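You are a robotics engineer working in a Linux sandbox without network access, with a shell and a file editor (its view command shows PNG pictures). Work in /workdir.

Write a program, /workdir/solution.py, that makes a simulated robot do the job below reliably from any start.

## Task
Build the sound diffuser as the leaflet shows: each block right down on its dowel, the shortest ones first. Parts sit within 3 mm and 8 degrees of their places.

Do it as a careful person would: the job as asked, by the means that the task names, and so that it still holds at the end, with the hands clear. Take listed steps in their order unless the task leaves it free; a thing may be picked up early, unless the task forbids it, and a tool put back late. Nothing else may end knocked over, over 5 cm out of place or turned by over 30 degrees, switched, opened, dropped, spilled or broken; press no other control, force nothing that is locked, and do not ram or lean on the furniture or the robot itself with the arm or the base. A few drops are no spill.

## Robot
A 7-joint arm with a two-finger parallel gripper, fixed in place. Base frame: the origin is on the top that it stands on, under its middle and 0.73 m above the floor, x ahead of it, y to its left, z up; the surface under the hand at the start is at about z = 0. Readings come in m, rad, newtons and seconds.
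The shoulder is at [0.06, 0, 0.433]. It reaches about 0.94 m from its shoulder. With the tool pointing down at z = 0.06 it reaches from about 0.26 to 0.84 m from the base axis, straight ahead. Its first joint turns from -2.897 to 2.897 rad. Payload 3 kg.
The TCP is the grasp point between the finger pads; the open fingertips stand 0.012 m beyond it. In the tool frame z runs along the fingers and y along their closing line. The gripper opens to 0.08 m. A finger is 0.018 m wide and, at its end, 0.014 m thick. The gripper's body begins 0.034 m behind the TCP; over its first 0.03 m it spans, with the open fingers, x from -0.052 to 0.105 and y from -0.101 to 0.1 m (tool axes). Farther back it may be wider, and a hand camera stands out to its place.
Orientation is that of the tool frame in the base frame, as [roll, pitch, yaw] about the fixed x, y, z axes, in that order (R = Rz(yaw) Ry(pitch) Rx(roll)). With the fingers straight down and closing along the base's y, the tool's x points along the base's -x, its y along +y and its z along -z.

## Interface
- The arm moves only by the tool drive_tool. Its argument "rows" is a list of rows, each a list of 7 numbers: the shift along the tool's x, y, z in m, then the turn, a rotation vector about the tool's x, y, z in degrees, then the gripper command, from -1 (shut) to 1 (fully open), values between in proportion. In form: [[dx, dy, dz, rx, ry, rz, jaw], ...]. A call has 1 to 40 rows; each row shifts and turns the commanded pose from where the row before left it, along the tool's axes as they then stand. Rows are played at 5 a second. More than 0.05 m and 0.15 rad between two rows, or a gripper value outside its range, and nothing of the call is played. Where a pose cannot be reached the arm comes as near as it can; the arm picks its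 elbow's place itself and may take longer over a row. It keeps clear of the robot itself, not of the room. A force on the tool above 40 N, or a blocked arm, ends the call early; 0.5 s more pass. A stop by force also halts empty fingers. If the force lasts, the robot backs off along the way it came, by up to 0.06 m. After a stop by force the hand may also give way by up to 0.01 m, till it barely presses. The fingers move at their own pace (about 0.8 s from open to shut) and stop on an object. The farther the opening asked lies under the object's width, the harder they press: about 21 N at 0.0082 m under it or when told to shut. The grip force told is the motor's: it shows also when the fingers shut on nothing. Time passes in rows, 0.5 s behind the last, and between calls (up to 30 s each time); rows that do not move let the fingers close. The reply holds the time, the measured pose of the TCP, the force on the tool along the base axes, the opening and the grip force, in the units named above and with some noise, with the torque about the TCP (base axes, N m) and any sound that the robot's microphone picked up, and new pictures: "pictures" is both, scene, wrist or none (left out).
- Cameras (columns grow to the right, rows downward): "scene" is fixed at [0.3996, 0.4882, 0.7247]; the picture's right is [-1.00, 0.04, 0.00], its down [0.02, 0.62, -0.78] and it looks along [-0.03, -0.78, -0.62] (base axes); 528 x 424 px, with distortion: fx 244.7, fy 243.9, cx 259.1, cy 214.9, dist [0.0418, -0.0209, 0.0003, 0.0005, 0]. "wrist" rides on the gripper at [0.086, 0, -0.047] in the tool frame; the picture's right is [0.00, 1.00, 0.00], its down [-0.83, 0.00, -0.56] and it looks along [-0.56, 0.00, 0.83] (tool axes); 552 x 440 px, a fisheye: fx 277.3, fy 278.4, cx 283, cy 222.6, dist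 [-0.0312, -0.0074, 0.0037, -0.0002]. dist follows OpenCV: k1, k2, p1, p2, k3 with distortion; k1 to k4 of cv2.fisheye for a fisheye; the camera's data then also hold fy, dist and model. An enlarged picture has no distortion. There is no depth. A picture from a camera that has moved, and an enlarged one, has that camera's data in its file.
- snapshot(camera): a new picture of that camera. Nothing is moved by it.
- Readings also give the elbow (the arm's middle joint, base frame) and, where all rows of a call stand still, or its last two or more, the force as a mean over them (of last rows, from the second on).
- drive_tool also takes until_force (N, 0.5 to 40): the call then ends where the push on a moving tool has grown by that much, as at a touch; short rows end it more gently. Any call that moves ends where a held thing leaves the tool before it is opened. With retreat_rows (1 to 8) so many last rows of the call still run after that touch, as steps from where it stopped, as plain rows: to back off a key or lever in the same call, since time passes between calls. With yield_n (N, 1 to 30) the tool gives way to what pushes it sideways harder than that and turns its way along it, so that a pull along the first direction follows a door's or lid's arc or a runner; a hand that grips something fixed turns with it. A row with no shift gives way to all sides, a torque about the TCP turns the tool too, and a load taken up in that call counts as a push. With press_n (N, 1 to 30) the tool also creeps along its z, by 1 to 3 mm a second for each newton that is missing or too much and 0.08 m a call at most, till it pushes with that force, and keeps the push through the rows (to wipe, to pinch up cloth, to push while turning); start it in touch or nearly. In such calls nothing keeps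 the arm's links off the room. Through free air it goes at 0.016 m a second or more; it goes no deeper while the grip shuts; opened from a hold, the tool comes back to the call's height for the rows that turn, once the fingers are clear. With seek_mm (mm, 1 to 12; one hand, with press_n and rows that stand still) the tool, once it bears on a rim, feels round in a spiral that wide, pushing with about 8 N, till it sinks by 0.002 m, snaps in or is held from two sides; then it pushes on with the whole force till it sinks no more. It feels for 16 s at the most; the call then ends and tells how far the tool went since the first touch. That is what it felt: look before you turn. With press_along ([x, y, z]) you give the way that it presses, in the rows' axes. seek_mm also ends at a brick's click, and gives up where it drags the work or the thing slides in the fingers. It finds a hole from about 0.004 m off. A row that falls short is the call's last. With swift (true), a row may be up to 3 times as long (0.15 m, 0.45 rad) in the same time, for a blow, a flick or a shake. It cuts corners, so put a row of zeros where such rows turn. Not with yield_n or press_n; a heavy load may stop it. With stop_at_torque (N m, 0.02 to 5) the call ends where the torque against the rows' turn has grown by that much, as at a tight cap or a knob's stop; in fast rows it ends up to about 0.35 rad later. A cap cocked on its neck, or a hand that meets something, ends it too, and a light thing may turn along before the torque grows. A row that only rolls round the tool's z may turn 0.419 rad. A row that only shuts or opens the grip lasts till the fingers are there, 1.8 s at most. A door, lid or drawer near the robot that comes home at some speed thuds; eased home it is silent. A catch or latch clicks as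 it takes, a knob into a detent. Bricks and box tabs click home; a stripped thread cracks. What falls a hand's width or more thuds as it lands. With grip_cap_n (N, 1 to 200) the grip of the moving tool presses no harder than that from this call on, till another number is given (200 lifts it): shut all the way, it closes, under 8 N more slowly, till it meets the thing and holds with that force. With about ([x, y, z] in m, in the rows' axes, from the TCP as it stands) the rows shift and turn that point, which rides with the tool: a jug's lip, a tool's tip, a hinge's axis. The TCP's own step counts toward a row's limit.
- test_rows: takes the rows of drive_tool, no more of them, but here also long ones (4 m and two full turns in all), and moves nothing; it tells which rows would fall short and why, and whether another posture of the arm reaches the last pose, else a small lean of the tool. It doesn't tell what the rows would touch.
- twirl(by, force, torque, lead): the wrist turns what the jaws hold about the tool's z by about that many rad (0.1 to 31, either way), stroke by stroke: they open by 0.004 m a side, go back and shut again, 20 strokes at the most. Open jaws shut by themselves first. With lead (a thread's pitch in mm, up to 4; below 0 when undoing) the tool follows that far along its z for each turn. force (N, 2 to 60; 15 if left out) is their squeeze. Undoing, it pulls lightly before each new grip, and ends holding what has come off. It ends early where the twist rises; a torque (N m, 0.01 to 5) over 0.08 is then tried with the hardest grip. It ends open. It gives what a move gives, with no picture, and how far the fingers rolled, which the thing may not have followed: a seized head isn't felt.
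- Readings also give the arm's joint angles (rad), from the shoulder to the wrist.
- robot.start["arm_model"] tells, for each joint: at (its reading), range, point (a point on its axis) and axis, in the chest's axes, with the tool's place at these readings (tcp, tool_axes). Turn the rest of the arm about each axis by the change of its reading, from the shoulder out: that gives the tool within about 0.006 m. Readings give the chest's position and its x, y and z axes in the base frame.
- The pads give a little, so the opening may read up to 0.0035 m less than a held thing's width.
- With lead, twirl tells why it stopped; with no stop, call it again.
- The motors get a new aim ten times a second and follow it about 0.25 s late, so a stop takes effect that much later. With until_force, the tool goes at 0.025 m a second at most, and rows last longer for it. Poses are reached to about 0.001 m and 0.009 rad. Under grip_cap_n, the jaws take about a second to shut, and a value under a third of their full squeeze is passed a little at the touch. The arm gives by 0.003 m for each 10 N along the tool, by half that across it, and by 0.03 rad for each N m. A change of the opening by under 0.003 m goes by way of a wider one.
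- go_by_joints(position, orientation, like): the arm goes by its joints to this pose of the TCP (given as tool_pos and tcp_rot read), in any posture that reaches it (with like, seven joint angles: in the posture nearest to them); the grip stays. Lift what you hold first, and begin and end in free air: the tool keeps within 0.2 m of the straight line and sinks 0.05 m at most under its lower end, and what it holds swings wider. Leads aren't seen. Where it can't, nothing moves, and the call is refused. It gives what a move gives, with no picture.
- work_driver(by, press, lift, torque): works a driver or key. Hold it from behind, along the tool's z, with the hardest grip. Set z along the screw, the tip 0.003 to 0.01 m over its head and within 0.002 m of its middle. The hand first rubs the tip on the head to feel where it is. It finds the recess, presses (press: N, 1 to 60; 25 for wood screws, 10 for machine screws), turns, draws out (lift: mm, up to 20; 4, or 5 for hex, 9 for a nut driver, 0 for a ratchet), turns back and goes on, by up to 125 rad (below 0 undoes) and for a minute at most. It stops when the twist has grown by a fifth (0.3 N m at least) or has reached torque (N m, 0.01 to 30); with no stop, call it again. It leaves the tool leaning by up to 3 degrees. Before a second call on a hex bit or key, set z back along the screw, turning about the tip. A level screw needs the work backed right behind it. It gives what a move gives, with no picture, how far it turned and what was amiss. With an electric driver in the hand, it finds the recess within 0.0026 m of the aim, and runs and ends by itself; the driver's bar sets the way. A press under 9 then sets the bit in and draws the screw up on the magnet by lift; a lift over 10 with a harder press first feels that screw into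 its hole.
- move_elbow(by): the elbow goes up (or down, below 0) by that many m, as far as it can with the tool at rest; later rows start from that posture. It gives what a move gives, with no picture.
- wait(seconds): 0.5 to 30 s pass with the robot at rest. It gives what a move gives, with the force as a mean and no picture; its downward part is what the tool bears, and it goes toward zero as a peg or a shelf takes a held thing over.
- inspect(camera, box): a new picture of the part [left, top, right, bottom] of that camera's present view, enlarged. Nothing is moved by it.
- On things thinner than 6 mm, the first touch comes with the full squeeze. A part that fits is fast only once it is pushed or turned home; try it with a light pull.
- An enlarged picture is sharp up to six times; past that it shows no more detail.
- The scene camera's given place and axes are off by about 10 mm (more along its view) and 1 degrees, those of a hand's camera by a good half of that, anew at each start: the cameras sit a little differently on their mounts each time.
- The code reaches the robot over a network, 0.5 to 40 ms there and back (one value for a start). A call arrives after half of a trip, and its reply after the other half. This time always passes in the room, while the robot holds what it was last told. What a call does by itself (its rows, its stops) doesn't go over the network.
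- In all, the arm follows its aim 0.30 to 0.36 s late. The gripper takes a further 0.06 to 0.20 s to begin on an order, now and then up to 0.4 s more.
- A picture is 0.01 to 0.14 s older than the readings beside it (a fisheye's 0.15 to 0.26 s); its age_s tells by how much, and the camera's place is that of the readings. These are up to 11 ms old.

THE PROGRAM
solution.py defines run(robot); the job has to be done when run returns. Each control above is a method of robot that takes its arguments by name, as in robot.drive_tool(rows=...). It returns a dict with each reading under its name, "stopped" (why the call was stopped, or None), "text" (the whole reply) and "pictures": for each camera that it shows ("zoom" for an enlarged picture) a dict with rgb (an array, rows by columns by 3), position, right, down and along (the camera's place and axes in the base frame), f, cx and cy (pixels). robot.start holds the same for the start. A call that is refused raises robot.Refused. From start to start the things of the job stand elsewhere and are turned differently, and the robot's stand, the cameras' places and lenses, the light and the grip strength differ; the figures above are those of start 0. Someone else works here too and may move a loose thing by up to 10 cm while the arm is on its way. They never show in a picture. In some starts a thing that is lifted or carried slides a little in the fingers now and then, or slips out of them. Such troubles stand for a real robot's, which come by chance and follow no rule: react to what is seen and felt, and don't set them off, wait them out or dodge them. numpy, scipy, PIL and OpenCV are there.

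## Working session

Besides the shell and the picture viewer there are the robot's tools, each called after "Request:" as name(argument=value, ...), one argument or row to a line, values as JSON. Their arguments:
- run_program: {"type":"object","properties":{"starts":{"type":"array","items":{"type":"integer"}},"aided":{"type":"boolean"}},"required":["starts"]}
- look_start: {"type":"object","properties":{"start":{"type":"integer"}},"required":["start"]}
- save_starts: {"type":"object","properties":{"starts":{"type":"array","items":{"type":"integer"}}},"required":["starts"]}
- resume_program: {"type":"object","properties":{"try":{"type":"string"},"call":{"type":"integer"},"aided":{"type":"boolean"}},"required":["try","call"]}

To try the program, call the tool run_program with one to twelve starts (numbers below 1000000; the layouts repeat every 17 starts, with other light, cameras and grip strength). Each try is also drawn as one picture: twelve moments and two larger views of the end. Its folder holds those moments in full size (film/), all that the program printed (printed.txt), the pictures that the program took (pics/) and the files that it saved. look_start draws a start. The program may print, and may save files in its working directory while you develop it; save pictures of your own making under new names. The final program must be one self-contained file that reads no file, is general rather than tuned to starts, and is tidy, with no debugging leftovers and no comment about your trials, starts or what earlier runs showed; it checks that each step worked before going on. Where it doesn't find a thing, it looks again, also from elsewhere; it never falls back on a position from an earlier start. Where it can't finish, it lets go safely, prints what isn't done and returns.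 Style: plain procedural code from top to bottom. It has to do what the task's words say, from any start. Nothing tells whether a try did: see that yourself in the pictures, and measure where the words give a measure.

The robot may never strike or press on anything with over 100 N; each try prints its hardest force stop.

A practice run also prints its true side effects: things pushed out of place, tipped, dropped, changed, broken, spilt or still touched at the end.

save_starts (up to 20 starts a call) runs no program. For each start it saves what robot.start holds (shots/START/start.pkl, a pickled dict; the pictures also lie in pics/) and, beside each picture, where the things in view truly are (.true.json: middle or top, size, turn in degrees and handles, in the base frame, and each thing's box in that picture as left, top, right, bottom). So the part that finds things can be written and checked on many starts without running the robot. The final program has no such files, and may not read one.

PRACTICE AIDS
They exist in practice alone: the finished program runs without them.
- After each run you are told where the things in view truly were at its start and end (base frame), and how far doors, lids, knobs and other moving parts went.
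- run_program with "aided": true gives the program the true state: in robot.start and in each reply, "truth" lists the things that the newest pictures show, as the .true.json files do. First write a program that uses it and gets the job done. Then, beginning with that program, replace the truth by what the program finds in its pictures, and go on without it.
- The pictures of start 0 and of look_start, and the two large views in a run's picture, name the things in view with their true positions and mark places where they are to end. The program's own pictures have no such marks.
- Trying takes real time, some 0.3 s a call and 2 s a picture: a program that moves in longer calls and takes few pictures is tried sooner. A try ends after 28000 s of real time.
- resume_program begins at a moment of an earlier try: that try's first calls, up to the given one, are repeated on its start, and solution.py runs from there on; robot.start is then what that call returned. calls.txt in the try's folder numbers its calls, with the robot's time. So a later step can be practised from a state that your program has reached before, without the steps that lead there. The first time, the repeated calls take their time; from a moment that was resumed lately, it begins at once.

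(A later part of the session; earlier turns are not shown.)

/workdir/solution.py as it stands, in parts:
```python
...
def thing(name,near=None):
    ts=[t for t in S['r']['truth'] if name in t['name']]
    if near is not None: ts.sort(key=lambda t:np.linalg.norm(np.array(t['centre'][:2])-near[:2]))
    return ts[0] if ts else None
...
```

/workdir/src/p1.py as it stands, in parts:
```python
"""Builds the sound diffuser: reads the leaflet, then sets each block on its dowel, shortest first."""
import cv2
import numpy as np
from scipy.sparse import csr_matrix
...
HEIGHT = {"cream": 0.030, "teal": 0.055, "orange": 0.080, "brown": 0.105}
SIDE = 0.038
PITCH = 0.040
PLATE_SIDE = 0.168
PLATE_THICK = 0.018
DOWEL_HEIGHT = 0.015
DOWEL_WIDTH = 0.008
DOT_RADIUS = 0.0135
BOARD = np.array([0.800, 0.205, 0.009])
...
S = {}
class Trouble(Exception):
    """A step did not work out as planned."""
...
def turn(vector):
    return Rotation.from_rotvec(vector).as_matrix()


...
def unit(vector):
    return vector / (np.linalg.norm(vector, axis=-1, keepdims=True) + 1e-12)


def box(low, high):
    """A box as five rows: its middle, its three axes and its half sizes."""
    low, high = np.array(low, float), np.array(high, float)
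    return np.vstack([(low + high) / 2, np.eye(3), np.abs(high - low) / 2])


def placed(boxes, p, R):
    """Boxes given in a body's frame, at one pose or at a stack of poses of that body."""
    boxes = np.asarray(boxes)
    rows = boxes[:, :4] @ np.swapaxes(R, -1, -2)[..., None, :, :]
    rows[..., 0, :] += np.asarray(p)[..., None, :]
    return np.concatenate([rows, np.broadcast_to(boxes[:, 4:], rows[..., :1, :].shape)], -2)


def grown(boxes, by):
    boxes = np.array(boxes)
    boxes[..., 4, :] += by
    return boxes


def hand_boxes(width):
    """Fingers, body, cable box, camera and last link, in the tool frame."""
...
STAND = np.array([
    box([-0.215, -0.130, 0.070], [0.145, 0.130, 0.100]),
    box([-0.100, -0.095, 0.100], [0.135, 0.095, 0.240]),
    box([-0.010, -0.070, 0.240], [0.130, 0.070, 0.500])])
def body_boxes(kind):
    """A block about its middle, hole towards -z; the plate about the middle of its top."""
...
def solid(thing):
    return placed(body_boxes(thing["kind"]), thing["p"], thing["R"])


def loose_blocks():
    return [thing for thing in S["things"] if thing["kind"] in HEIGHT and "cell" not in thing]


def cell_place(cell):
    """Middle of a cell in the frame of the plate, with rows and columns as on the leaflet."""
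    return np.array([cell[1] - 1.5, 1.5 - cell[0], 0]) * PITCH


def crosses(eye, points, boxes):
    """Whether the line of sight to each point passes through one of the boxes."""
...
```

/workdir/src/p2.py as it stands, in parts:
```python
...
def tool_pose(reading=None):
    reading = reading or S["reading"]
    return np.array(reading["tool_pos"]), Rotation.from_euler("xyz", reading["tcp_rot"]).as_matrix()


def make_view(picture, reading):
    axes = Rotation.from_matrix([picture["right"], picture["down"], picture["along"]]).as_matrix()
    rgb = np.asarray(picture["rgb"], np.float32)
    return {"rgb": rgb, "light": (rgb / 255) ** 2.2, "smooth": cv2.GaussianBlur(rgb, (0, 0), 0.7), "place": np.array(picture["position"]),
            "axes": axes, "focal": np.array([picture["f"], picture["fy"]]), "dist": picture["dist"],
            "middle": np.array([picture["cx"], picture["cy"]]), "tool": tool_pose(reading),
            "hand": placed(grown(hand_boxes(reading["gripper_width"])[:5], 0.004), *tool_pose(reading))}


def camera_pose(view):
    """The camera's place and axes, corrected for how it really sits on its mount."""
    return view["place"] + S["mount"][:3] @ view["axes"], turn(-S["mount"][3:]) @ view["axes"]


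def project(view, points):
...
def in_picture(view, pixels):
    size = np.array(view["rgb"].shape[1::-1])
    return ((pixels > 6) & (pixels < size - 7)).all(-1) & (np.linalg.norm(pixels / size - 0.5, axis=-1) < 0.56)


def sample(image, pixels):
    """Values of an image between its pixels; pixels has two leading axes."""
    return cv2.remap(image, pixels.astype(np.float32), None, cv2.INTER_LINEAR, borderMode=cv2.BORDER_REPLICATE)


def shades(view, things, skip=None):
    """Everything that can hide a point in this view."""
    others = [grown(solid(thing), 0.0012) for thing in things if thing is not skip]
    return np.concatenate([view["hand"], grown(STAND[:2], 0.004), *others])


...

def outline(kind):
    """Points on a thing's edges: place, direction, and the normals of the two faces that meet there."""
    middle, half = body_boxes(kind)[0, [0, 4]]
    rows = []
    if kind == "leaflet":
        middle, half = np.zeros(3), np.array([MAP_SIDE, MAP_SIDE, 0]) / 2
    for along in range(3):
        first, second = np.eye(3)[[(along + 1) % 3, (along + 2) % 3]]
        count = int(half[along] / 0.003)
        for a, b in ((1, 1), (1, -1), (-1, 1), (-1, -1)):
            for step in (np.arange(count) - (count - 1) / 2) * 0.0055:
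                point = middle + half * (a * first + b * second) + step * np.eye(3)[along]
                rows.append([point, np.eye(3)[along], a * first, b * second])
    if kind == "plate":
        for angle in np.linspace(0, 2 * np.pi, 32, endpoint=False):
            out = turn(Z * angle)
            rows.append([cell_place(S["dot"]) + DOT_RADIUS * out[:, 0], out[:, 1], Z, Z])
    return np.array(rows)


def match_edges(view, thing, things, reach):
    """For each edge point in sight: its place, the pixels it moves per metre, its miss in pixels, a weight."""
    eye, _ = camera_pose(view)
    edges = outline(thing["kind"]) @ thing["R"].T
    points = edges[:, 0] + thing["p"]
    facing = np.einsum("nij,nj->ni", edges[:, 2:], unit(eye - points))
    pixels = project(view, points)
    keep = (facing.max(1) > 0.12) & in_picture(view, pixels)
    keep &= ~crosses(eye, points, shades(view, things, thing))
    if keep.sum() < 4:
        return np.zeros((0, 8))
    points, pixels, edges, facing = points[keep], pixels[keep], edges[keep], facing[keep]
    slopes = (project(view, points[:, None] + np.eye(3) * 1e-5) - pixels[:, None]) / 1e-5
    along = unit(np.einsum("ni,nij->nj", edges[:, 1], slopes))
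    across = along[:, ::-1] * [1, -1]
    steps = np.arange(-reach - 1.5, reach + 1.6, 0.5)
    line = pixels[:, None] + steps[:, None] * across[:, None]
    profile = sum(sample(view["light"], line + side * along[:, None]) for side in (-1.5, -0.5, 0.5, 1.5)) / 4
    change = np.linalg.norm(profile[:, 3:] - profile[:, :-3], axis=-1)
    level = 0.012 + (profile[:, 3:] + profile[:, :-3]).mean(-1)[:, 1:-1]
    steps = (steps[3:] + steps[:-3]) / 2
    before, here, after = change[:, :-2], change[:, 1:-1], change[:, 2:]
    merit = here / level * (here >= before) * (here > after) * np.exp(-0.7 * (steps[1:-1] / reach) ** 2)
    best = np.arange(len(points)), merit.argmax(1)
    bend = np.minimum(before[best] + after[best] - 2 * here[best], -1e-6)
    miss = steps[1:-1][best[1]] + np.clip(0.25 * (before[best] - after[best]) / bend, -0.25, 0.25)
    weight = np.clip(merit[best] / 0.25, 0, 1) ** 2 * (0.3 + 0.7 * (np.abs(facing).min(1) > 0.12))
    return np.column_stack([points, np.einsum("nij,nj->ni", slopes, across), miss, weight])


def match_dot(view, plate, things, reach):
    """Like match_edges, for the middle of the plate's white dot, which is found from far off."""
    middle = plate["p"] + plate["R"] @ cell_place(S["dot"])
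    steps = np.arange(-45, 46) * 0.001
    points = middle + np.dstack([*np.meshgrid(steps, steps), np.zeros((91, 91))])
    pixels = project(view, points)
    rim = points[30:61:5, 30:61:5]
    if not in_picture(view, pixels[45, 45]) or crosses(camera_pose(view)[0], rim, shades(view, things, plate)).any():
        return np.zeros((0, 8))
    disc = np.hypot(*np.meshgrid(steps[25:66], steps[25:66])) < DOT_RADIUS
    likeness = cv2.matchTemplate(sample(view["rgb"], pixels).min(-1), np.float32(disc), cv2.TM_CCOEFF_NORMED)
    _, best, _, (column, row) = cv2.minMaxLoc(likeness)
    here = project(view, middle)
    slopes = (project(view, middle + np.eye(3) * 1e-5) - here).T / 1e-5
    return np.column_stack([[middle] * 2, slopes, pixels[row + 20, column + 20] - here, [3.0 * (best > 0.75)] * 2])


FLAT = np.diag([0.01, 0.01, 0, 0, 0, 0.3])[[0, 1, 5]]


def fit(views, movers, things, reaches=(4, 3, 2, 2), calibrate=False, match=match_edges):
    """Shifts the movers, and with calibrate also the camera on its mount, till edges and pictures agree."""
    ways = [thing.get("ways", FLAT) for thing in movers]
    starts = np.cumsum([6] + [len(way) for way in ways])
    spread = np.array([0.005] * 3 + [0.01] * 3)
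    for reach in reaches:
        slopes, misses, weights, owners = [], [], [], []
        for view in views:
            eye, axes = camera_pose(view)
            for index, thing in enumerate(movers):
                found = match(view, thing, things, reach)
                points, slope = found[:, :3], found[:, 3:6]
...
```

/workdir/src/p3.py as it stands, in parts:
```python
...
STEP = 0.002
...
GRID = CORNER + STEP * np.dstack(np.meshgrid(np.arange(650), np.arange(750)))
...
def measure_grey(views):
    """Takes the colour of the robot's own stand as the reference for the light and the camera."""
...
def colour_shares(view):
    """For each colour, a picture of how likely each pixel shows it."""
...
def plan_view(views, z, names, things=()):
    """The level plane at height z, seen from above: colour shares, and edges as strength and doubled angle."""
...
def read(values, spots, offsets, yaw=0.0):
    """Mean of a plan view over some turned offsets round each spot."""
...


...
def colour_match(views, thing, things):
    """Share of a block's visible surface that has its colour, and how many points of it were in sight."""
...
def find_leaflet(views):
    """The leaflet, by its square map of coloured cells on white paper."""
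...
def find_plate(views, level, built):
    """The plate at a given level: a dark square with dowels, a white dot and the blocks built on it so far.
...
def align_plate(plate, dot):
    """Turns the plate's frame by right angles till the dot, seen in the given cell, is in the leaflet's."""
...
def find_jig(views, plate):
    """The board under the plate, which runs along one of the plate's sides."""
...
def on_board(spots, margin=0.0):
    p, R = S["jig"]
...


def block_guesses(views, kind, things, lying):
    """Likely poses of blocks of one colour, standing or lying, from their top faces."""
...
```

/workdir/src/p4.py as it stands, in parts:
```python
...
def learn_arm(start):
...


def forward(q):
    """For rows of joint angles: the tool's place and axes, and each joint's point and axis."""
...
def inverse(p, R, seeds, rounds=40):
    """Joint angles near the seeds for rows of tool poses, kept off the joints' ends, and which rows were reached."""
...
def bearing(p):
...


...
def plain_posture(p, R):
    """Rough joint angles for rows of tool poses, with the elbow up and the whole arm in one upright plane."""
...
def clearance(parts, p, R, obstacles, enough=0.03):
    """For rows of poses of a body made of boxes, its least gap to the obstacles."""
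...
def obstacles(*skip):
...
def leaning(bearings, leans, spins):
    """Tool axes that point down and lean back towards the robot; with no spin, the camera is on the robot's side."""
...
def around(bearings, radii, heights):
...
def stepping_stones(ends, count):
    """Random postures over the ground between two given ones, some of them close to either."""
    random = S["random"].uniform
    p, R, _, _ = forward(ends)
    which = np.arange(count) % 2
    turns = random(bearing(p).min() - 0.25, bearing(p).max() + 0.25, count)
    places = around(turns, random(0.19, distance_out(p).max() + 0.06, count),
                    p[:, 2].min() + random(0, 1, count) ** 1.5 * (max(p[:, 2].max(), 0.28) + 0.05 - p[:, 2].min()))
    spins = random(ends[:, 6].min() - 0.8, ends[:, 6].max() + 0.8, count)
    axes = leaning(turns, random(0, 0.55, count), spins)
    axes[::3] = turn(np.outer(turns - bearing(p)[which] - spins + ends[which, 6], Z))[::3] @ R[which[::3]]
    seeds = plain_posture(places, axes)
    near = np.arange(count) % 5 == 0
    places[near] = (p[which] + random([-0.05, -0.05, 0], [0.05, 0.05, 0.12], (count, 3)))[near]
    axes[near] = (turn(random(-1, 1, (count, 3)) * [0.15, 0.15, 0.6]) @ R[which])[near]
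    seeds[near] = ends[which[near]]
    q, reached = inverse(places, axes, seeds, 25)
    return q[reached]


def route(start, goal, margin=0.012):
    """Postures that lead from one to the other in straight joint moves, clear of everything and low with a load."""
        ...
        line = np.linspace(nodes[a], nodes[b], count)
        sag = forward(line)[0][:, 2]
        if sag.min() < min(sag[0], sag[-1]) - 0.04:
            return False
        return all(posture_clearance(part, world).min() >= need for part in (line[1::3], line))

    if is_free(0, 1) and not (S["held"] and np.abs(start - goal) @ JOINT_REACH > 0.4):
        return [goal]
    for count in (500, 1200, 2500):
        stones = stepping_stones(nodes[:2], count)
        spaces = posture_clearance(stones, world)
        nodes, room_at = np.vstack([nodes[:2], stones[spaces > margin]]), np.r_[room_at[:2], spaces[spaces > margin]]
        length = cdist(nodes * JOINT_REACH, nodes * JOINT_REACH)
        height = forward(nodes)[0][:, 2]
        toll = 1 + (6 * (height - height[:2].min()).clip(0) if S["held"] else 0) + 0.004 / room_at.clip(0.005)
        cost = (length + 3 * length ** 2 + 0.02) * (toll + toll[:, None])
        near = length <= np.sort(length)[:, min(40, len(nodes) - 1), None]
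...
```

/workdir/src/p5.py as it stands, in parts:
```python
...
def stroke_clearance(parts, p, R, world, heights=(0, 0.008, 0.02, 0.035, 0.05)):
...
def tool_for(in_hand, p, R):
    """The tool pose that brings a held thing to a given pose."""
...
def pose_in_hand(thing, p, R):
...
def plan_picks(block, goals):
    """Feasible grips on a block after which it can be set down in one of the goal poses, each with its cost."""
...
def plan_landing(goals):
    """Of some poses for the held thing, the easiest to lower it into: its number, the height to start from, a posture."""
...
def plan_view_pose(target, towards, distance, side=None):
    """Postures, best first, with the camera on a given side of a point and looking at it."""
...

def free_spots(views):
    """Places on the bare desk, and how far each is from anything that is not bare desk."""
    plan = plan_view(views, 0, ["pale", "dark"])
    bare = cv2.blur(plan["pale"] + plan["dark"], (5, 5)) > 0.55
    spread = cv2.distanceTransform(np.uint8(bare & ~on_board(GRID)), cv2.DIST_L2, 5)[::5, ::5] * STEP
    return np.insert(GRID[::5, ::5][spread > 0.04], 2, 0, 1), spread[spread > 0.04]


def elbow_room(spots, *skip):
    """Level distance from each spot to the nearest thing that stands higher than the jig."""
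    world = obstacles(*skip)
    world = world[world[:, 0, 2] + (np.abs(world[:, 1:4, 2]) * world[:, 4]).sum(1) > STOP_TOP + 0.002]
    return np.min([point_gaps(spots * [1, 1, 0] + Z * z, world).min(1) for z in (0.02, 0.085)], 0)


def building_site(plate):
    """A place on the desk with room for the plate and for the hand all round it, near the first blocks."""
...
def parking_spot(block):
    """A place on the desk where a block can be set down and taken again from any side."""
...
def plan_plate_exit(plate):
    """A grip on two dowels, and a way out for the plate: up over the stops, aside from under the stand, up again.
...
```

View /workdir/v/a.png

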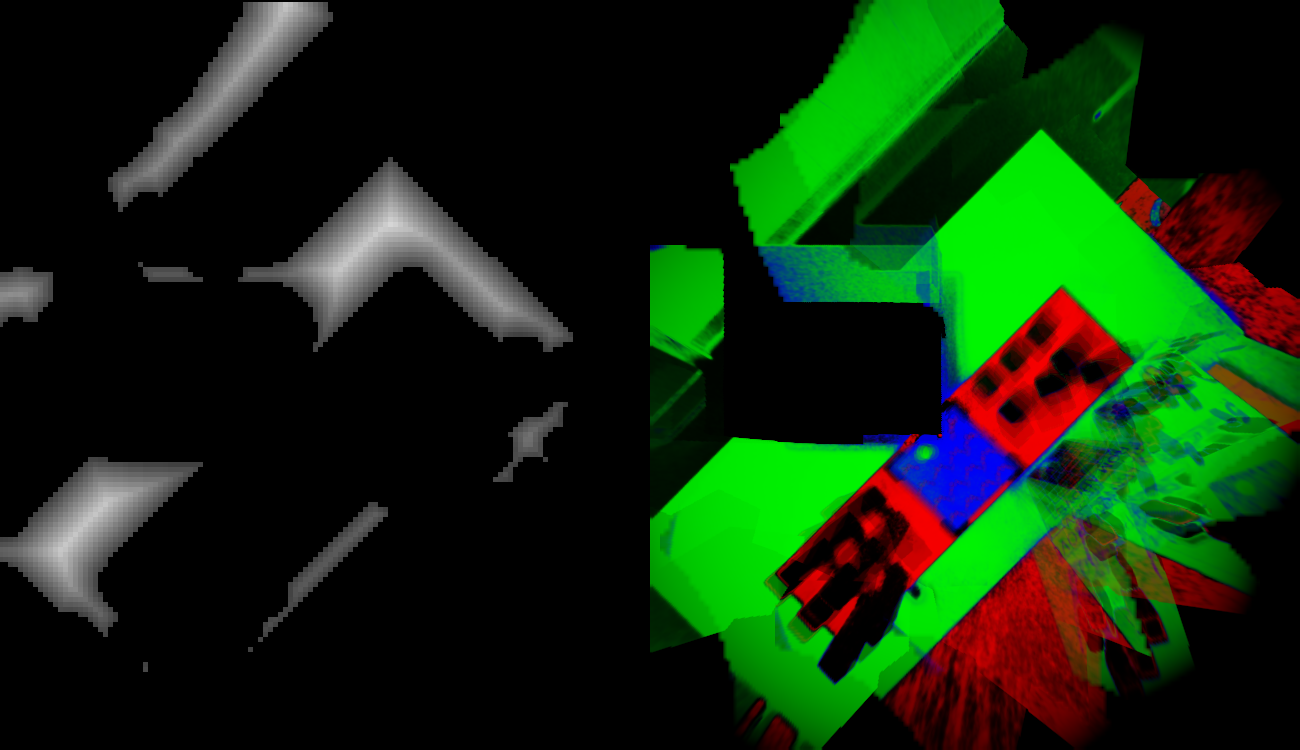

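```bash
cd /workdir && python - <<'E'
s=open('src/p5.py').read()
a=s.index('def free_spots'); b=s.index('def elbow_room')
s=s[:a]+'''def free_spots(views):
    """Places on the bare desk beside the jig, and how far each is from anything that is not bare desk."""
    plan = plan_view(views, 0, ["pale", "dark", "edge"], S["things"])
    bare = (cv2.blur(plan["pale"] + plan["dark"], (5, 5)) > 0.55) & (cv2.blur(np.abs(plan["edge"]), (3, 3)) < 0.45)
    spread = cv2.distanceTransform(np.uint8(bare & ~on_board(GRID)), cv2.DIST_L2, 5)[::5, ::5] * STEP
    _, patches = cv2.connectedComponents(np.uint8(spread > 0.04))
    good = (patches > 0) & np.isin(patches, patches[on_board(GRID[::5, ::5], 0.06)])
    return np.insert(GRID[::5, ::5][good], 2, 0, 1), spread[good]


'''+s[b:]
open('src/p5.py','w').write(s)
s=open('src/p4.py').read()
s=s.replace('''    axes[::3] = turn(np.outer(turns - bearing(p)[which] - spins + ends[which, 6], Z))[::3] @ R[which[::3]]
''','''    level = random(0, 1, count) < (1 if S["held"] and S["held"]["kind"] == "plate" else 0.4)
    axes[level] = (turn(np.outer(turns - bearing(p)[which] - spins + ends[which, 6], Z)) @ R[which])[level]
''').replace("(500, 1200, 2500)",'(1000 if S["held"] else 400, 1500, 3000)').replace("[0.15, 0.15, 0.6]","[0.1, 0.1, 0.6]")
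open('src/p4.py','w').write(s)

s=open('src/p2.py').read()
a=s.index('def match_edges'); b=s.index('def match_dot')
s=s[:a]+'''def match_edges(view, thing, things, reach):
    """For each edge point in sight: its place, the pixels it moves per metre, its miss in pixels, a weight.

    With a long reach only a block's silhouette counts, where its colour ends."""
    eye, _ = camera_pose(view)
    edges = outline(thing["kind"]) @ thing["R"].T
    points = edges[:, 0] + thing["p"]
    facing = np.einsum("nij,nj->ni", edges[:, 2:], unit(eye - points))
    pixels = project(view, points)
    by_colour = reach >= 8 and thing["kind"] in HEIGHT
    keep = (facing.max(1) > 0.12) & in_picture(view, pixels) & (facing.min(1) < (0.05 if by_colour else 2))
    if keep.sum() >= 4:
        keep[keep] = ~crosses(eye, points[keep], shades(view, things, thing))
    if keep.sum() < 4:
        return np.zeros((0, 8))
    points, pixels, edges, facing = points[keep], pixels[keep], edges[keep], facing[keep]
    slopes = (project(view, points[:, None] + np.eye(3) * 1e-5) - pixels[:, None]) / 1e-5
    along = unit(np.einsum("ni,nij->nj", edges[:, 1], slopes))
    across = along[:, ::-1] * [1, -1]
    across *= np.sign(((pixels - project(view, thing["p"])) * across).sum(1, keepdims=True))
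    pace = 1.0 if by_colour else 0.5
    steps = np.arange(-reach - 3 * pace, reach + 3.1 * pace, pace)
    line = pixels[:, None] + steps[:, None] * across[:, None]
    image = colour_shares(view)[thing["kind"]] if by_colour else view["light"]
    profile = sum(sample(image, line + side * along[:, None]) for side in (-1.5, -0.5, 0.5, 1.5)) / 4
    if by_colour:
        change, level = (profile[:, :-3] - profile[:, 3:]).clip(0), 2.0
    else:
        change = np.linalg.norm(profile[:, 3:] - profile[:, :-3], axis=-1)
        level = 0.012 + (profile[:, 3:] + profile[:, :-3]).mean(-1)[:, 1:-1]
    steps = (steps[3:] + steps[:-3])[1:-1] / 2
    before, here, after = change[:, :-2], change[:, 1:-1], change[:, 2:]
    merit = here / level * (here >= before) * (here > after) * np.exp(-0.7 * (steps / reach) ** 2)
    best = np.arange(len(points)), merit.argmax(1)
    bend = np.minimum(before[best] + after[best] - 2 * here[best], -1e-6)
    miss = steps[best[1]] + pace * np.clip(0.5 * (before[best] - after[best]) / bend, -0.5, 0.5)
    weight = np.clip(merit[best] / 0.25, 0, 1) ** 2 * (0.3 + 0.7 * (np.abs(facing).min(1) > 0.12))
    return np.column_stack([points, np.einsum("nij,nj->ni", slopes, across), miss, weight])


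'''+s[b:]
s=s.replace('''def outline(kind):
    """Points''','''def outline(kind):
    return edge_points(kind, S.get("dot"))


@lru_cache
def edge_points(kind, dot):
    """Points''').replace('rows.append([cell_place(S["dot"]) + DOT_RADIUS','rows.append([cell_place(dot) + DOT_RADIUS')
s=s.replace('''    others = [grown(solid(thing), 0.0012) for thing in things if thing is not skip]
    return np.concatenate([view["hand"], grown(STAND[:2], 0.004), *others])''','''    others = [grown(solid(thing), 0.0012) for thing in things if thing is not skip]
    hand = grown(view["hand"], -0.001 if skip and "in hand" in skip else 0.003)
    return np.concatenate([hand, grown(STAND[:2], 0.004), *others])''')
s=s.replace('placed(grown(hand_boxes(reading["gripper_width"])[:5], 0.004), *tool_pose(reading))','placed(hand_boxes(reading["gripper_width"])[:5], *tool_pose(reading))')
s=s.replace('''def fit(views, movers, things, reaches=(4, 3, 2, 2), calibrate=False, match=match_edges):''','''def fit(views, movers, things, reaches=(4, 3, 2, 2), ways=FLAT, calibrate=False, match=match_edges):''')
s=s.replace('''    ways = [thing.get("ways", FLAT) for thing in movers]
''','''    ways = [ways] * len(movers)
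''')
s=s.replace('''FLAT = np.diag([0.01, 0.01, 0, 0, 0, 0.3])[[0, 1, 5]]
''','''# The ways in which a thing may be shifted and turned by a fit, each scaled by how far it is likely to be off.
FREE = np.diag([0.01, 0.01, 0.01, 0.3, 0.3, 0.3])
FLAT = FREE[[0, 1, 5]]
''')
open('src/p2.py','w').write(s)
s=open('src/p1.py').read().replace("import cv2\n","from functools import lru_cache\n\nimport cv2\n"); open('src/p1.py','w').write(s)
s=open('src/p3.py').read()
s+='''

def overlaps(block, things):
    world = np.concatenate([STAND, *(solid(thing) for thing in things if thing is not block)])
    return clearance(body_boxes(block["kind"]), block["p"][None], block["R"][None], world)[0] < -0.003


def find_blocks(views, kind, count, things, lying=False):
    """Adds up to so many blocks of one colour to the things, and returns them."""
    found = []
    for guess in block_guesses(views, kind, things, lying)[:count + 8]:
        if len(found) < count and guess["score"] > 0.12 and not overlaps(guess, things):
            fit(views, [guess], things, (4, 3, 2))
            share, points = colour_match(views, guess, things)
            if guess["agrees"] > 0.4 and share > 0.6 and points >= 12 and not overlaps(guess, things):
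                found.append(guess)
                things.append(guess)
    return found
'''
open('src/p3.py','w').write(s)
E
cat > src/p6.py <<'E'


# ---------------------------------------------------------------- moving

def act(name, **arguments):
    """One call to the robot. Keeps the readings and the held thing's pose up to date; returns why it stopped early."""
    try:
        S["reading"] = getattr(S["robot"], name)(**arguments)
    except S["robot"].Refused as refusal:
        raise Trouble(f"the robot refused a move: {refusal}")
    held = S["held"]
    if held:
        p, R = tool_pose()
        held["p"], held["R"] = p + R @ held["in hand"][0], R @ held["in hand"][1]
        if S["reading"]["gripper_width"] < min(held["width"], SIDE) - 0.01:
            S["held"] = None
            del held["in hand"]
            raise Trouble(f"the {held['kind']} part slipped out of the fingers")
    return S["reading"]["stopped"]


def set_jaw(opening):
    S["jaw"] = float(np.clip(opening / 0.04 - 1, -1, 1))
    act("drive_tool", rows=[[0, 0, 0, 0, 0, 0, S["jaw"]]] * 3)


def glide(p, R, pace=0.012, guard=None):
    """Straight to a pose, by so many metres a row; with a guard in newtons, it ends at a touch and says so."""
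    here, axes = tool_pose()
    spin = Rotation.from_matrix(axes.T @ R).as_rotvec()
    count = max(int(np.ceil(max(np.linalg.norm(p - here) / pace, np.linalg.norm(spin) / (8 * pace)))), 1)
    rows = [[*((p - here) @ axes @ turn(spin * index / count) / count), *np.degrees(spin / count), S["jaw"]]
            for index in range(count)]
    rows = np.array(rows + [[0, 0, 0, 0, 0, 0, S["jaw"]]]).tolist()
    for first in range(0, len(rows), 40):
        if act("drive_tool", rows=rows[first:first + 40], **({"until_force": guard} if guard else {})):
            return True
    return False


def slide(p, R, pace=0.005, guard=5):
    """A guarded straight move that is not meant to touch anything."""
    if glide(p, R, pace, guard):
        raise Trouble("the hand was stopped on its way: " + S["reading"]["stopped"])


def lift(height):
    p, R = tool_pose()
    glide(p + Z * height, R)


def swing(q):
    p, R, _, _ = forward(q[None])
    if act("go_by_joints", position=p[0].tolist(), orientation=Rotation.from_matrix(R[0]).as_euler("xyz").tolist(),
           like=q.tolist()):
        raise Trouble("the arm was stopped on its way: " + S["reading"]["stopped"])


def travel(goals):
    """Goes to the first of some postures that a clear route leads to, and returns its number."""
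    for index, goal in enumerate(goals[:3]):
        way = route(np.array(S["reading"]["joint angles"]), goal)
        if way:
            for q in way:
                swing(q)
            return index
    raise Trouble("no clear route was found")


def look():
    act("wait", seconds=0.5)
    return make_view(S["robot"].snapshot(camera="wrist")["pictures"]["wrist"], S["reading"])


def look_at(target, towards, distance, side=None):
    """A view of a point from a given side, as a list that is empty if there is no way to get one."""
    postures = plan_view_pose(target, towards, distance, side)
    if len(postures) == 0:
        return []
    travel(postures)
    return [look()]


def take_hold(thing, width):
    set_jaw(0)
    if abs(S["reading"]["gripper_width"] - width) > 0.005:
        set_jaw(width + 0.01)
        raise Trouble(f"the fingers did not close on the {thing['kind']} part")
    thing.update({"in hand": pose_in_hand(thing, *tool_pose()), "width": width})
    S["held"] = thing


def let_go(spare):
    held, S["held"] = S["held"], None
    del held["in hand"]
    set_jaw(held["width"] + spare)


# ---------------------------------------------------------------- looking over the work

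def sweep(bearings):
    """Views from a ring of poses close round the robot and high over the desk."""
    p, R = around(bearings, 0.24, 0.28), leaning(bearings, 0.35, 0)
    views = []
    for q in inverse(p, R, plain_posture(p, R))[0]:
        swing(q)
        views.append(look())
    return views


def board_views():
    """Views from above along the board, with the camera on the side away from the robot."""
    p, R = S["jig"]
    views = []
    places = [p + R[:, 0] * offset + Z * 0.05 for offset in (-0.3, -0.17, 0, 0.17, 0.3)]
    for place in sorted(places, key=lambda place: np.linalg.norm(place - tool_pose()[0]) * (place - p) @ (p - tool_pose()[0])):
        outward = unit((place - S["pivot"]) * [1, 1, 0])
        views += look_at(place, Z + 0.2 * outward, 0.26, outward)
    return views


def place_wall(leaflet):
    """Takes everything behind the leaflet, along the whole board, for a wall."""
    p, R = S["jig"]
    R = R @ turn(Z * np.pi * (R[:, 1] @ (leaflet["p"] - p) < 0))
    sheet = solid(leaflet)[0]
    back = (sheet[0] - p) @ R[:, 1] + np.abs(sheet[1:4] @ R[:, 1]) @ sheet[4]
    S["wall"] = placed(box([-2, back + 0.02, 0], [2, back + 1, 2])[None], p, R)


def first_survey():
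    """Finds the plate, the leaflet and the blocks, and learns how the camera sits on the hand."""
    p, _ = tool_pose()
    middle = bearing(p)
    glide(around(middle, 0.24, max(p[2], 0.3)), leaning(middle, 0.35, 0), 0.015)
    for step in np.radians([0, -45]):
        ring = around(np.array([middle + step]), 0.24, 0.28), leaning(np.array([middle + step]), 0.35, 0)
        swing(inverse(*ring, plain_posture(*ring))[0][0])
    views = sweep(middle + np.radians([-75, -50, -25, 0, 25, 50, 80, 110]))
    measure_grey(views)
    plate, dot = find_plate(views, BOARD[2], {})
    S["dot"] = dot
    fit(views, [plate], [], (10, 4), FLAT[:2], True, match_dot)
    fit(views, [plate], [], (4, 3, 2), FLAT, True)
    leaflet, S["pattern"], S["dot"] = find_leaflet(views)
    align_plate(plate, dot)
    S.update(jig=find_jig(views, plate), plate=plate, things=[plate, leaflet])
    place_wall(leaflet)
    S["lowest look"] = 0.2
    views += board_views()
    fit(views, [plate], [], (10, 4), FLAT[:2], True, match_dot)
    fit(views, [plate], [], (4, 3, 2), FLAT, True)
    for kind in sorted(HEIGHT, key=HEIGHT.get, reverse=True):
        find_blocks(views, kind, missing(kind), S["things"])
    fit(views, S["things"], S["things"], (3, 2), FLAT, True)
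    S["jig"] = find_jig(views, plate)
    S["desk"] = free_spots(views)
    S["lowest look"] = 0.05


def missing(kind):
    return list(S["pattern"].values()).count(kind) - sum(thing["kind"] == kind for thing in S["things"])


def refresh(view):
    """Fits the loose blocks near the hand to a new view; any that is not where it was is struck from the things."""
    p, _ = tool_pose()
    near = [block for block in loose_blocks() if block is not S["held"] and np.linalg.norm(block["p"] - p) < 0.22]
    gone = []
    for block in near:
        trial = dict(block)
        others = [thing for thing in S["things"] if thing is not block]
        fit([view], [trial], others, (8, 5, 3, 2))
        share, points = colour_match([view], trial, others)
        if points >= 6 and share < 0.45:
            gone.append(block)
        elif trial["seen"] >= 15 and trial["agrees"] > 0.45:
            block.update(p=trial["p"], R=trial["R"])
    if gone:
        S["things"] = [thing for thing in S["things"] if not any(thing is block for block in gone)]
        raise Trouble("a block is no longer where it was")


def fit_held(view, reaches=(24, 12, 8, 4, 3, 2, 2)):
    """Measures how the held block sits between the fingers."""
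    held = S["held"]
    p, R = tool_pose()
    ways = np.diag([0.004, 0.0005, 0.004, 0.01, 0.1, 0.01]) @ np.kron(np.eye(2), R.T)
    trial = dict(held)
    fit([view], [trial], [], reaches, ways)
    held["agrees"] = trial["agrees"]
    if trial["agrees"] > 0.4:
        held.update(p=trial["p"], R=trial["R"])
        held["in hand"] = pose_in_hand(held, p, R)


def settle_built():
    plate = S["plate"]
    for block in S["things"]:
        if "cell" in block:
            block["p"], block["R"] = seat_poses(block["cell"])[0]


def fit_plate(views, reaches=(8, 5, 3, 2, 2), calibrate=False):
    plate = S["plate"]
    trial = dict(plate)
    fit(views, [trial], [thing for thing in S["things"] if thing is not plate], reaches, FLAT, calibrate)
    plate.update(agrees=trial["agrees"], seen=trial["seen"])
    if trial["seen"] < 20 or trial["agrees"] < 0.4:
        raise Trouble("the plate is no longer where it was")
    plate.update(p=trial["p"], R=trial["R"])
    settle_built()


# ---------------------------------------------------------------- the steps of the job

def plate_is_hemmed_in():
    plate, reach = S["plate"], PLATE_SIDE / 2 + 0.01
    room_needed = box([-reach, -reach, 0.02], [reach, reach, max(HEIGHT.values()) + 0.05])[None]
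    return clearance(room_needed, plate["p"][None], plate["R"][None], obstacles(plate))[0] < 0


def move_plate():
    """Carries the plate by two dowels from under the robot's stand to the open desk."""
    plate = S["plate"]
    site = building_site(plate)
    q, path = plan_plate_exit(plate)
    in_hand, before = pose_in_hand(plate, *path[1]), plate["p"]
    set_jaw(0.078)
    travel([q])
    view = look()
    fit_plate([view], (5, 3, 2))
    refresh(view)
    p, R = tool_for(in_hand, plate["p"], plate["R"])
    slide(p + Z * 0.02, R)
    slide(p, R, 0.002, 3)
    take_hold(plate, PITCH * 2 ** 0.5 + DOWEL_WIDTH)
    glide(*path[2], 0.004)
    for pose in (path[5], path[-1]):
        slide(*pose, 0.004)
    level = turn(Z * np.arctan2(S["jig"][1][1, 0], S["jig"][1][0, 0]))
    goals = [(site, level @ turn(Z * quarter * np.pi / 2)) for quarter in range(4)]
    set_down(goals, 0.014)
    calibrate_at_site()


def calibrate_at_site():
    """Looks at the plate from all four sides, which shows exactly how the camera sits and where the plate lies."""
    plate = S["plate"]
    views = []
    start = tool_pose()[1][:, 0] * [1, 1, 0]
    for quarter in range(4):
        side = unit(turn(Z * quarter * np.pi / 2) @ start)
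        views += look_at(plate["p"], Z + 0.4 * side, 0.15 + 0.06 * (quarter % 2), side)
    fit(views, [plate], [], (10, 4), FLAT[:2], True, match_dot)
    fit_plate(views, (6, 4, 3, 2, 2), True)


def set_down(goals, spare):
    """Stands the held thing on the desk in one of some poses, lets go and draws back."""
    held = S["held"]
    landings = plan_landing(goals)
    index, rise, _ = landings[travel([q for _, _, q in landings])]
    if held["kind"] in HEIGHT:
        fit_held(look())
    p, R = tool_for(held["in hand"], *goals[index])
    if not glide(p + Z * 0.008, R, 0.004, 3):
        glide(p - Z * 0.005, R, 0.0008, 2)
    let_go(spare)
    held["p"], held["R"] = np.r_[held["p"][:2], goals[index][0][2]], goals[index][1]
    lift(0.05)


def pick(plan):
    block = plan["block"]
    set_jaw(plan["opening"])
    travel([plan["q"]])
    refresh(look())
    p, R = tool_for(plan["in hand"], block["p"], block["R"])
    if stroke_clearance(hand_boxes(plan["opening"]), p[None], R[None], obstacles())[0] < 0.0005:
        raise Trouble("the fingers have no room at the block")
    slide(p + Z * 0.028, R)
    slide(p, R, 0.003, 3)
    take_hold(block, plan["width"])
    view = look()
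    fit([view], [block], S["things"], (12, 8, 4, 3, 2))
    block["in hand"] = pose_in_hand(block, *tool_pose())
    lift(plan["rise"])


def seat_poses(cell):
    plate = S["plate"]
    p = plate["p"] + plate["R"] @ (cell_place(cell) + Z * HEIGHT[S["pattern"][cell]] / 2)
    return [(p, plate["R"] @ turn(Z * quarter * np.pi / 2)) for quarter in range(4)]


def first_contact(cell):
    """How high over its seat a block meets its neighbours or its dowel."""
    return max([DOWEL_HEIGHT] + [HEIGHT[kind] for other, kind in S["built"].items()
                                 if np.abs(np.subtract(other, cell)).max() == 1])


def seat(cell):
    """Lowers the held block on to its dowel, feeling for the way in if it lands on something."""
    block = S["held"]
    landings = plan_landing(seat_poses(cell))
    quarter = landings[travel([q for _, _, q in landings])][0]
    entry = first_contact(cell)
    for attempt, shift in enumerate(SEARCH):
        if attempt in (0, 1, 6):
            view = look()
            fit_held(view)
            fit_plate([view])
        p, R = tool_for(block["in hand"], *seat_poses(cell)[quarter])
        p = p + S["plate"]["R"][:, :2] @ shift
        above = tool_pose()[0][2] - p[2]
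        if above > entry + 0.005:
            glide(p + Z * (entry + 0.005), R, 0.005, 4)
        else:
            glide(p + Z * (above + 0.002), R, 0.001)
        for height, pace in ((entry - 0.004, 0.001), (DOWEL_HEIGHT + 0.003, 0.0025), (-0.003, 0.001)):
            if tool_pose()[0][2] - p[2] > height and glide(p + Z * height, R, pace, 3):
                break
        if tool_pose()[0][2] - p[2] < 0.003:
            break
        lift(0.003)
    else:
        raise Trouble(f"the {block['kind']} block would not go on to its dowel")
    let_go(0.005)
    block["cell"] = cell
    S["built"][cell] = block["kind"]
    settle_built()
    lift(0.045)


SEARCH = np.array([(0, 0), (0, 0), (1, 0), (-1, 0), (0, 1), (0, -1), (0, 0), (1, 1), (-1, -1), (1, -1), (-1, 1),
                   (2, 0), (-2, 0), (0, 2), (0, -2)]) * 0.0011


def next_cell():
    todo = [cell for cell in S["pattern"] if cell not in S["built"]]
    return min(todo, key=lambda cell: HEIGHT[S["pattern"][cell]], default=None)


def build_step(cell):
    """Takes one block to its dowel or, if it cannot be held well enough for that, to the open desk."""
    blocks = [block for block in loose_blocks() if block["kind"] == S["pattern"][cell]]
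    plans = [plan for block in blocks for plan in plan_picks(block, seat_poses(cell))]
    if not plans:
        raise Trouble("no block can be gripped")
    plan = min(plans, key=lambda plan: plan["cost"])
    pick(plan)
    if plan["width"] > SIDE:
        spot = parking_spot(plan["block"]) + Z * HEIGHT[plan["block"]["kind"]] / 2
        set_down([(spot, S["plate"]["R"] @ turn(Z * quarter * np.pi / 2)) for quarter in range(4)], 0.014)
    else:
        seat(cell)


def run(robot):
    S.clear()
    S.update(robot=robot, reading=robot.start, jaw=1.0, held=None, things=[], built={}, mount=np.zeros(6),
             random=np.random.default_rng(0))
    learn_arm(robot.start)
    first_survey()
    if plate_is_hemmed_in():
        move_plate()
    while next_cell():
        build_step(next_cell())
E
cat > src/devtail.py <<'E'


# ---- development logging
import pickle as _pk, time as _tm, copy as _cp, traceback as _tb
np.set_printoptions(precision=2,suppress=True,linewidth=220)
_L=[]; _last={}
def _yaw(R): return np.degrees(np.arctan2(R[1,0],R[0,0]))
def _err(t):
    name='plate' if t['kind']=='plate' else t['kind']
    c=[x for x in _last.get('truth') or [] if name in x['name']]
    if not c: return ''
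    x=min(c,key=lambda x:np.linalg.norm(np.array(x['centre'])-t['p']))
    d=(t['p']-np.array(x['centre']))*1000
    return 'err %s yaw %.1f tilt %s/%.1f'%(np.round(d,1),(_yaw(t['R'])-x.get('yaw',0)+45)%90-45,x.get('tilt'),np.degrees(np.arccos(min(1,abs(t['R'][2,2])))))
class _Robot:
    def __init__(s,r): s.r=r; s.start=r.start; s.Refused=r.Refused; s.n=0; s.pic=0
    def __getattr__(s,name):
        def f(**k):
            s.n+=1
            try: o=getattr(s.r,name)(**k)
            except s.r.Refused as e: print('#%d REFUSED'%s.n,name,e); raise
            if name=='snapshot':
                _last['truth']=o.get('truth'); s.pic+=1
                _L.append(dict(n=s.n,pic={k:(cv2.imencode('.png',v)[1] if k=='rgb' else v) for k,v in o['pictures']['wrist'].items()},reading={k:v for k,v in S['reading'].items() if k!='pictures'},truth=o.get('truth'),S=_cp.deepcopy({k:v for k,v in S.items() if k not in('robot','reading')})))
            else:
                ex=[(k,o[k]) for k in o if k not in ('stopped','text','t','tool_pos','tcp_rot','force','mean force','ft_torque','gripper_width','finger_force','joint angles','elbow',"joints allow a turn about the tool's z of",'chest position','chest axes','pictures','truth','stops so far','taken')]
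                if o['stopped'] or ex: print('  #%d %s z=%.4f w=%.4f F=%s: %s %s'%(s.n,name,o['tool_pos'][2],o['gripper_width'],o['force'],(o['stopped'] or '')[:150],ex or ''))
                if name=='go_by_joints':
                    dq=np.abs(np.array(o['joint angles'])-k['like']).max()
                    if dq>0.15: print('  #%d posture off by %.2f'%(s.n,dq),np.array(k['like']),np.array(o['joint angles']))
            return o
        return f
def _wrap(name,before=None,after=None):
    g=globals()[name]
    def f(*a,**k):
        if before: before(*a,**k)
        r=g(*a,**k)
        if after: after(r,*a,**k)
        return r
    globals()[name]=f
def _t(): return '#%d t=%.0f'%(S['robot'].n,S['reading']['t'])
def _pick(pl):
    p,R=tool_for(pl['in hand'],pl['block']['p'],pl['block']['R'])
    print(_t(),'PICK',pl['block']['kind'],np.round(pl['block']['p'],3).tolist(),'head %.0f lean %.0f w %.0f/%.0f rise %.2f cost %.1f'%(np.degrees(np.arctan2(R[0,1],-R[1,1])),np.degrees(np.arcsin(R[2,0])),pl['width']*1e3,pl['opening']*1e3,pl['rise'],pl['cost']),np.round(pl['q'],1))
_wrap('pick',_pick,lambda r,pl:print('  in hand',pl['block']['in hand'][0]*1000,'w %.4f'%S['reading']['gripper_width']))
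_wrap('take_hold',lambda t,w:print('  before grip',_err(t),'agrees %.2f'%t.get('agrees',0)))
_wrap('fit_held',None,lambda r,*a:print('  held',S['held']['in hand'][0]*1000,'agrees %.2f'%S['held']['agrees'],_err(S['held'])))
_wrap('fit_plate',None,lambda r,*a:print('  plate',S['plate']['p'][:2]*1000,'%.2f agrees %.2f of %d'%(_yaw(S['plate']['R']),S['plate']['agrees'],S['plate']['seen']),_err(S['plate'])))
_wrap('seat',lambda c:print(_t(),'SEAT',c))
_wrap('set_down',lambda *a:print(_t(),'SET DOWN',np.round(a[0][0][0],3).tolist()))
_wrap('let_go',lambda *a:print('  let go',_t(),'bottom %.1f'%(1000*(S['held']['p'][2]-HEIGHT.get(S['held']['kind'],2*PLATE_THICK)/2))))
_wrap('first_survey',None,lambda r:print(_t(),'SURVEY',len(S['things'])-2,'blocks; mount',S['mount'][:3]*1000,np.degrees(S['mount'][3:]),'min agrees %.2f'%min(t['agrees'] for t in S['things'])))
_wrap('calibrate_at_site',None,lambda r:print(_t(),'mount',S['mount'][:3]*1000,np.degrees(S['mount'][3:])))
_wrap('route',None,lambda r,*a,**k:(r is None or len(r)>3) and print('  route',r and len(r)))
_run=run
def run(robot):
    try: _run(_Robot(robot))
    except Exception: print(_tb.format_exc()[-900:])
    finally: _pk.dump(_L,open('log.pkl','wb')); print('\n'*12+'END',_t(),'built',len(S['built']),'cpu %.0f'%_tm.process_time())
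E
cat > mk.sh <<'E'
cd /workdir; cat src/p1.py src/p2.py src/p3.py src/p4.py src/p5.py src/p6.py > solution.py; [ "$1" = final ] || cat src/devtail.py >> solution.py; python -c "import ast;ast.parse(open('solution.py').read())"; wc -l solution.py
E
sh mk.sh; python t16.py | head -3
```

```text
1470 solution.py
site 0.4454772721475249 0.021213203435596392 0.40340060733717303 3.6696488857269287
[-1.1   0.2   0.07  3.    0.61  0.29 -3.21] 1.749115228652954
-0.018 0.243 0.113 head -90 lean -20
```

Request:
run_program(
  starts=[8],
  aided=true,
)

```text
start 8: the program ran to its end; ended at 26 s after 25 calls; force stops 0; side effects: none; picture: runs/011_start8/film.png
truly, at the start (base frame, m): cream diffuser block middle [0.322, 0.075, 0.024], turned -132.0 degrees; cream diffuser block middle [0.272, 0.024, 0.024], turned -136.0 degrees; cream diffuser block middle [0.221, -0.027, 0.024], turned -138.0 degrees; teal diffuser block middle [0.371, 0.027, 0.037], turned -139.0 degrees; teal diffuser block middle [0.339, -0.024, 0.037], turned 21.0 degrees; teal diffuser block middle [0.269, -0.075, 0.037], turned -133.0 degrees; teal diffuser block middle [0.429, 0.003, 0.037], turned 113.0 degrees; orange diffuser block middle [-0.049, -0.297, 0.049], turned -132.0 degrees; orange diffuser block middle [0.001, -0.246, 0.049], turned -140.0 degrees; orange diffuser block middle [-0.052, -0.396, 0.049], turned -137.0 degrees; brown diffuser block middle [-0.001, -0.345, 0.062], turned -134.0 degrees; brown diffuser block middle [0.05, -0.294, 0.062], turned -137.0 degrees; brown diffuser block middle [-0.004, -0.444, 0.062], turned -137.0 degrees; brown diffuser block middle [0.047, -0.393, 0.062], turned -137.0 degrees; diffuser leaflet middle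 [0.46, -0.118, 0.148], turned -135.0 degrees; sliding door middle [0.325, -0.368, 0.311], slid to 0.97 (shut 0.0, open 0.97)
truly, at the end (base frame, m): cream diffuser block middle [0.322, 0.075, 0.024], turned -132.0 degrees; cream diffuser block middle [0.272, 0.024, 0.024], turned -136.0 degrees; cream diffuser block middle [0.221, -0.027, 0.024], turned -138.0 degrees; teal diffuser block middle [0.371, 0.027, 0.037], turned -139.0 degrees; teal diffuser block middle [0.339, -0.024, 0.037], turned 21.0 degrees; teal diffuser block middle [0.269, -0.075, 0.037], turned -133.0 degrees; teal diffuser block middle [0.429, 0.003, 0.037], turned 113.0 degrees; orange diffuser block middle [-0.049, -0.297, 0.049], turned -132.0 degrees; orange diffuser block middle [0.001, -0.246, 0.049], turned -140.0 degrees; orange diffuser block middle [-0.052, -0.396, 0.049], turned -137.0 degrees; brown diffuser block middle [-0.001, -0.345, 0.062], turned -134.0 degrees; brown diffuser block middle [0.05, -0.294, 0.062], turned -137.0 degrees; brown diffuser block middle [-0.004, -0.444, 0.062], turned -137.0 degrees; brown diffuser block middle [0.047, -0.393, 0.062], turned -137.0 degrees
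truly, parts that move: sliding door slides from 0 (shut) to 970 (open) mm: 970 at the start, 970 to 970 on the way, 970 at the end
#25 REFUSED go_by_joints it found no way there; nothing moved
 run
    try: _run(_Robot(robot))
         ~~~~^^^^^^^^^^^^^^^
  File "solution.py", line 1407, in run
    first_survey()
    ~~~~~~~~~~~~^^
  File "solution.py", line 1448, in f
    r=g(*a,**k)
  File "solution.py", line 1181, in first_survey
    views = sweep(middle + np.radians([-75, -50, -25, 0, 25, 50, 80, 110]))
  File "solution.py", line 1148, in sweep
    swing(q)
    ~~~~~^^^
  File "solution.py", line 1096, in swing
    if act("go_by_joints", position=p[0].tolist(), orientation=Rotation.from_matrix(R[0]).as_euler("xyz").tolist(),
       ~~~^^^^^^^^^^^^^^^^^^^^^^^^^^^^^^^^^^^^^^^^^^^^^^^^^^^^^^^^^^^^^^^^^^^^^^^^^^^^^^^^^^^^^^^^^^^^^^^^^^^^^^^^^
           like=q.tolist()):
           ^^^^^^^^^^^^^^^^
  File "solution.py", line 1052, in act
    raise Trouble(f"the robot refused a move: {refusal}")
<run_path>.Trouble: the robot refused a move: it found no way there; nothing moved













END #25 t=25 built 0 cpu 2
```

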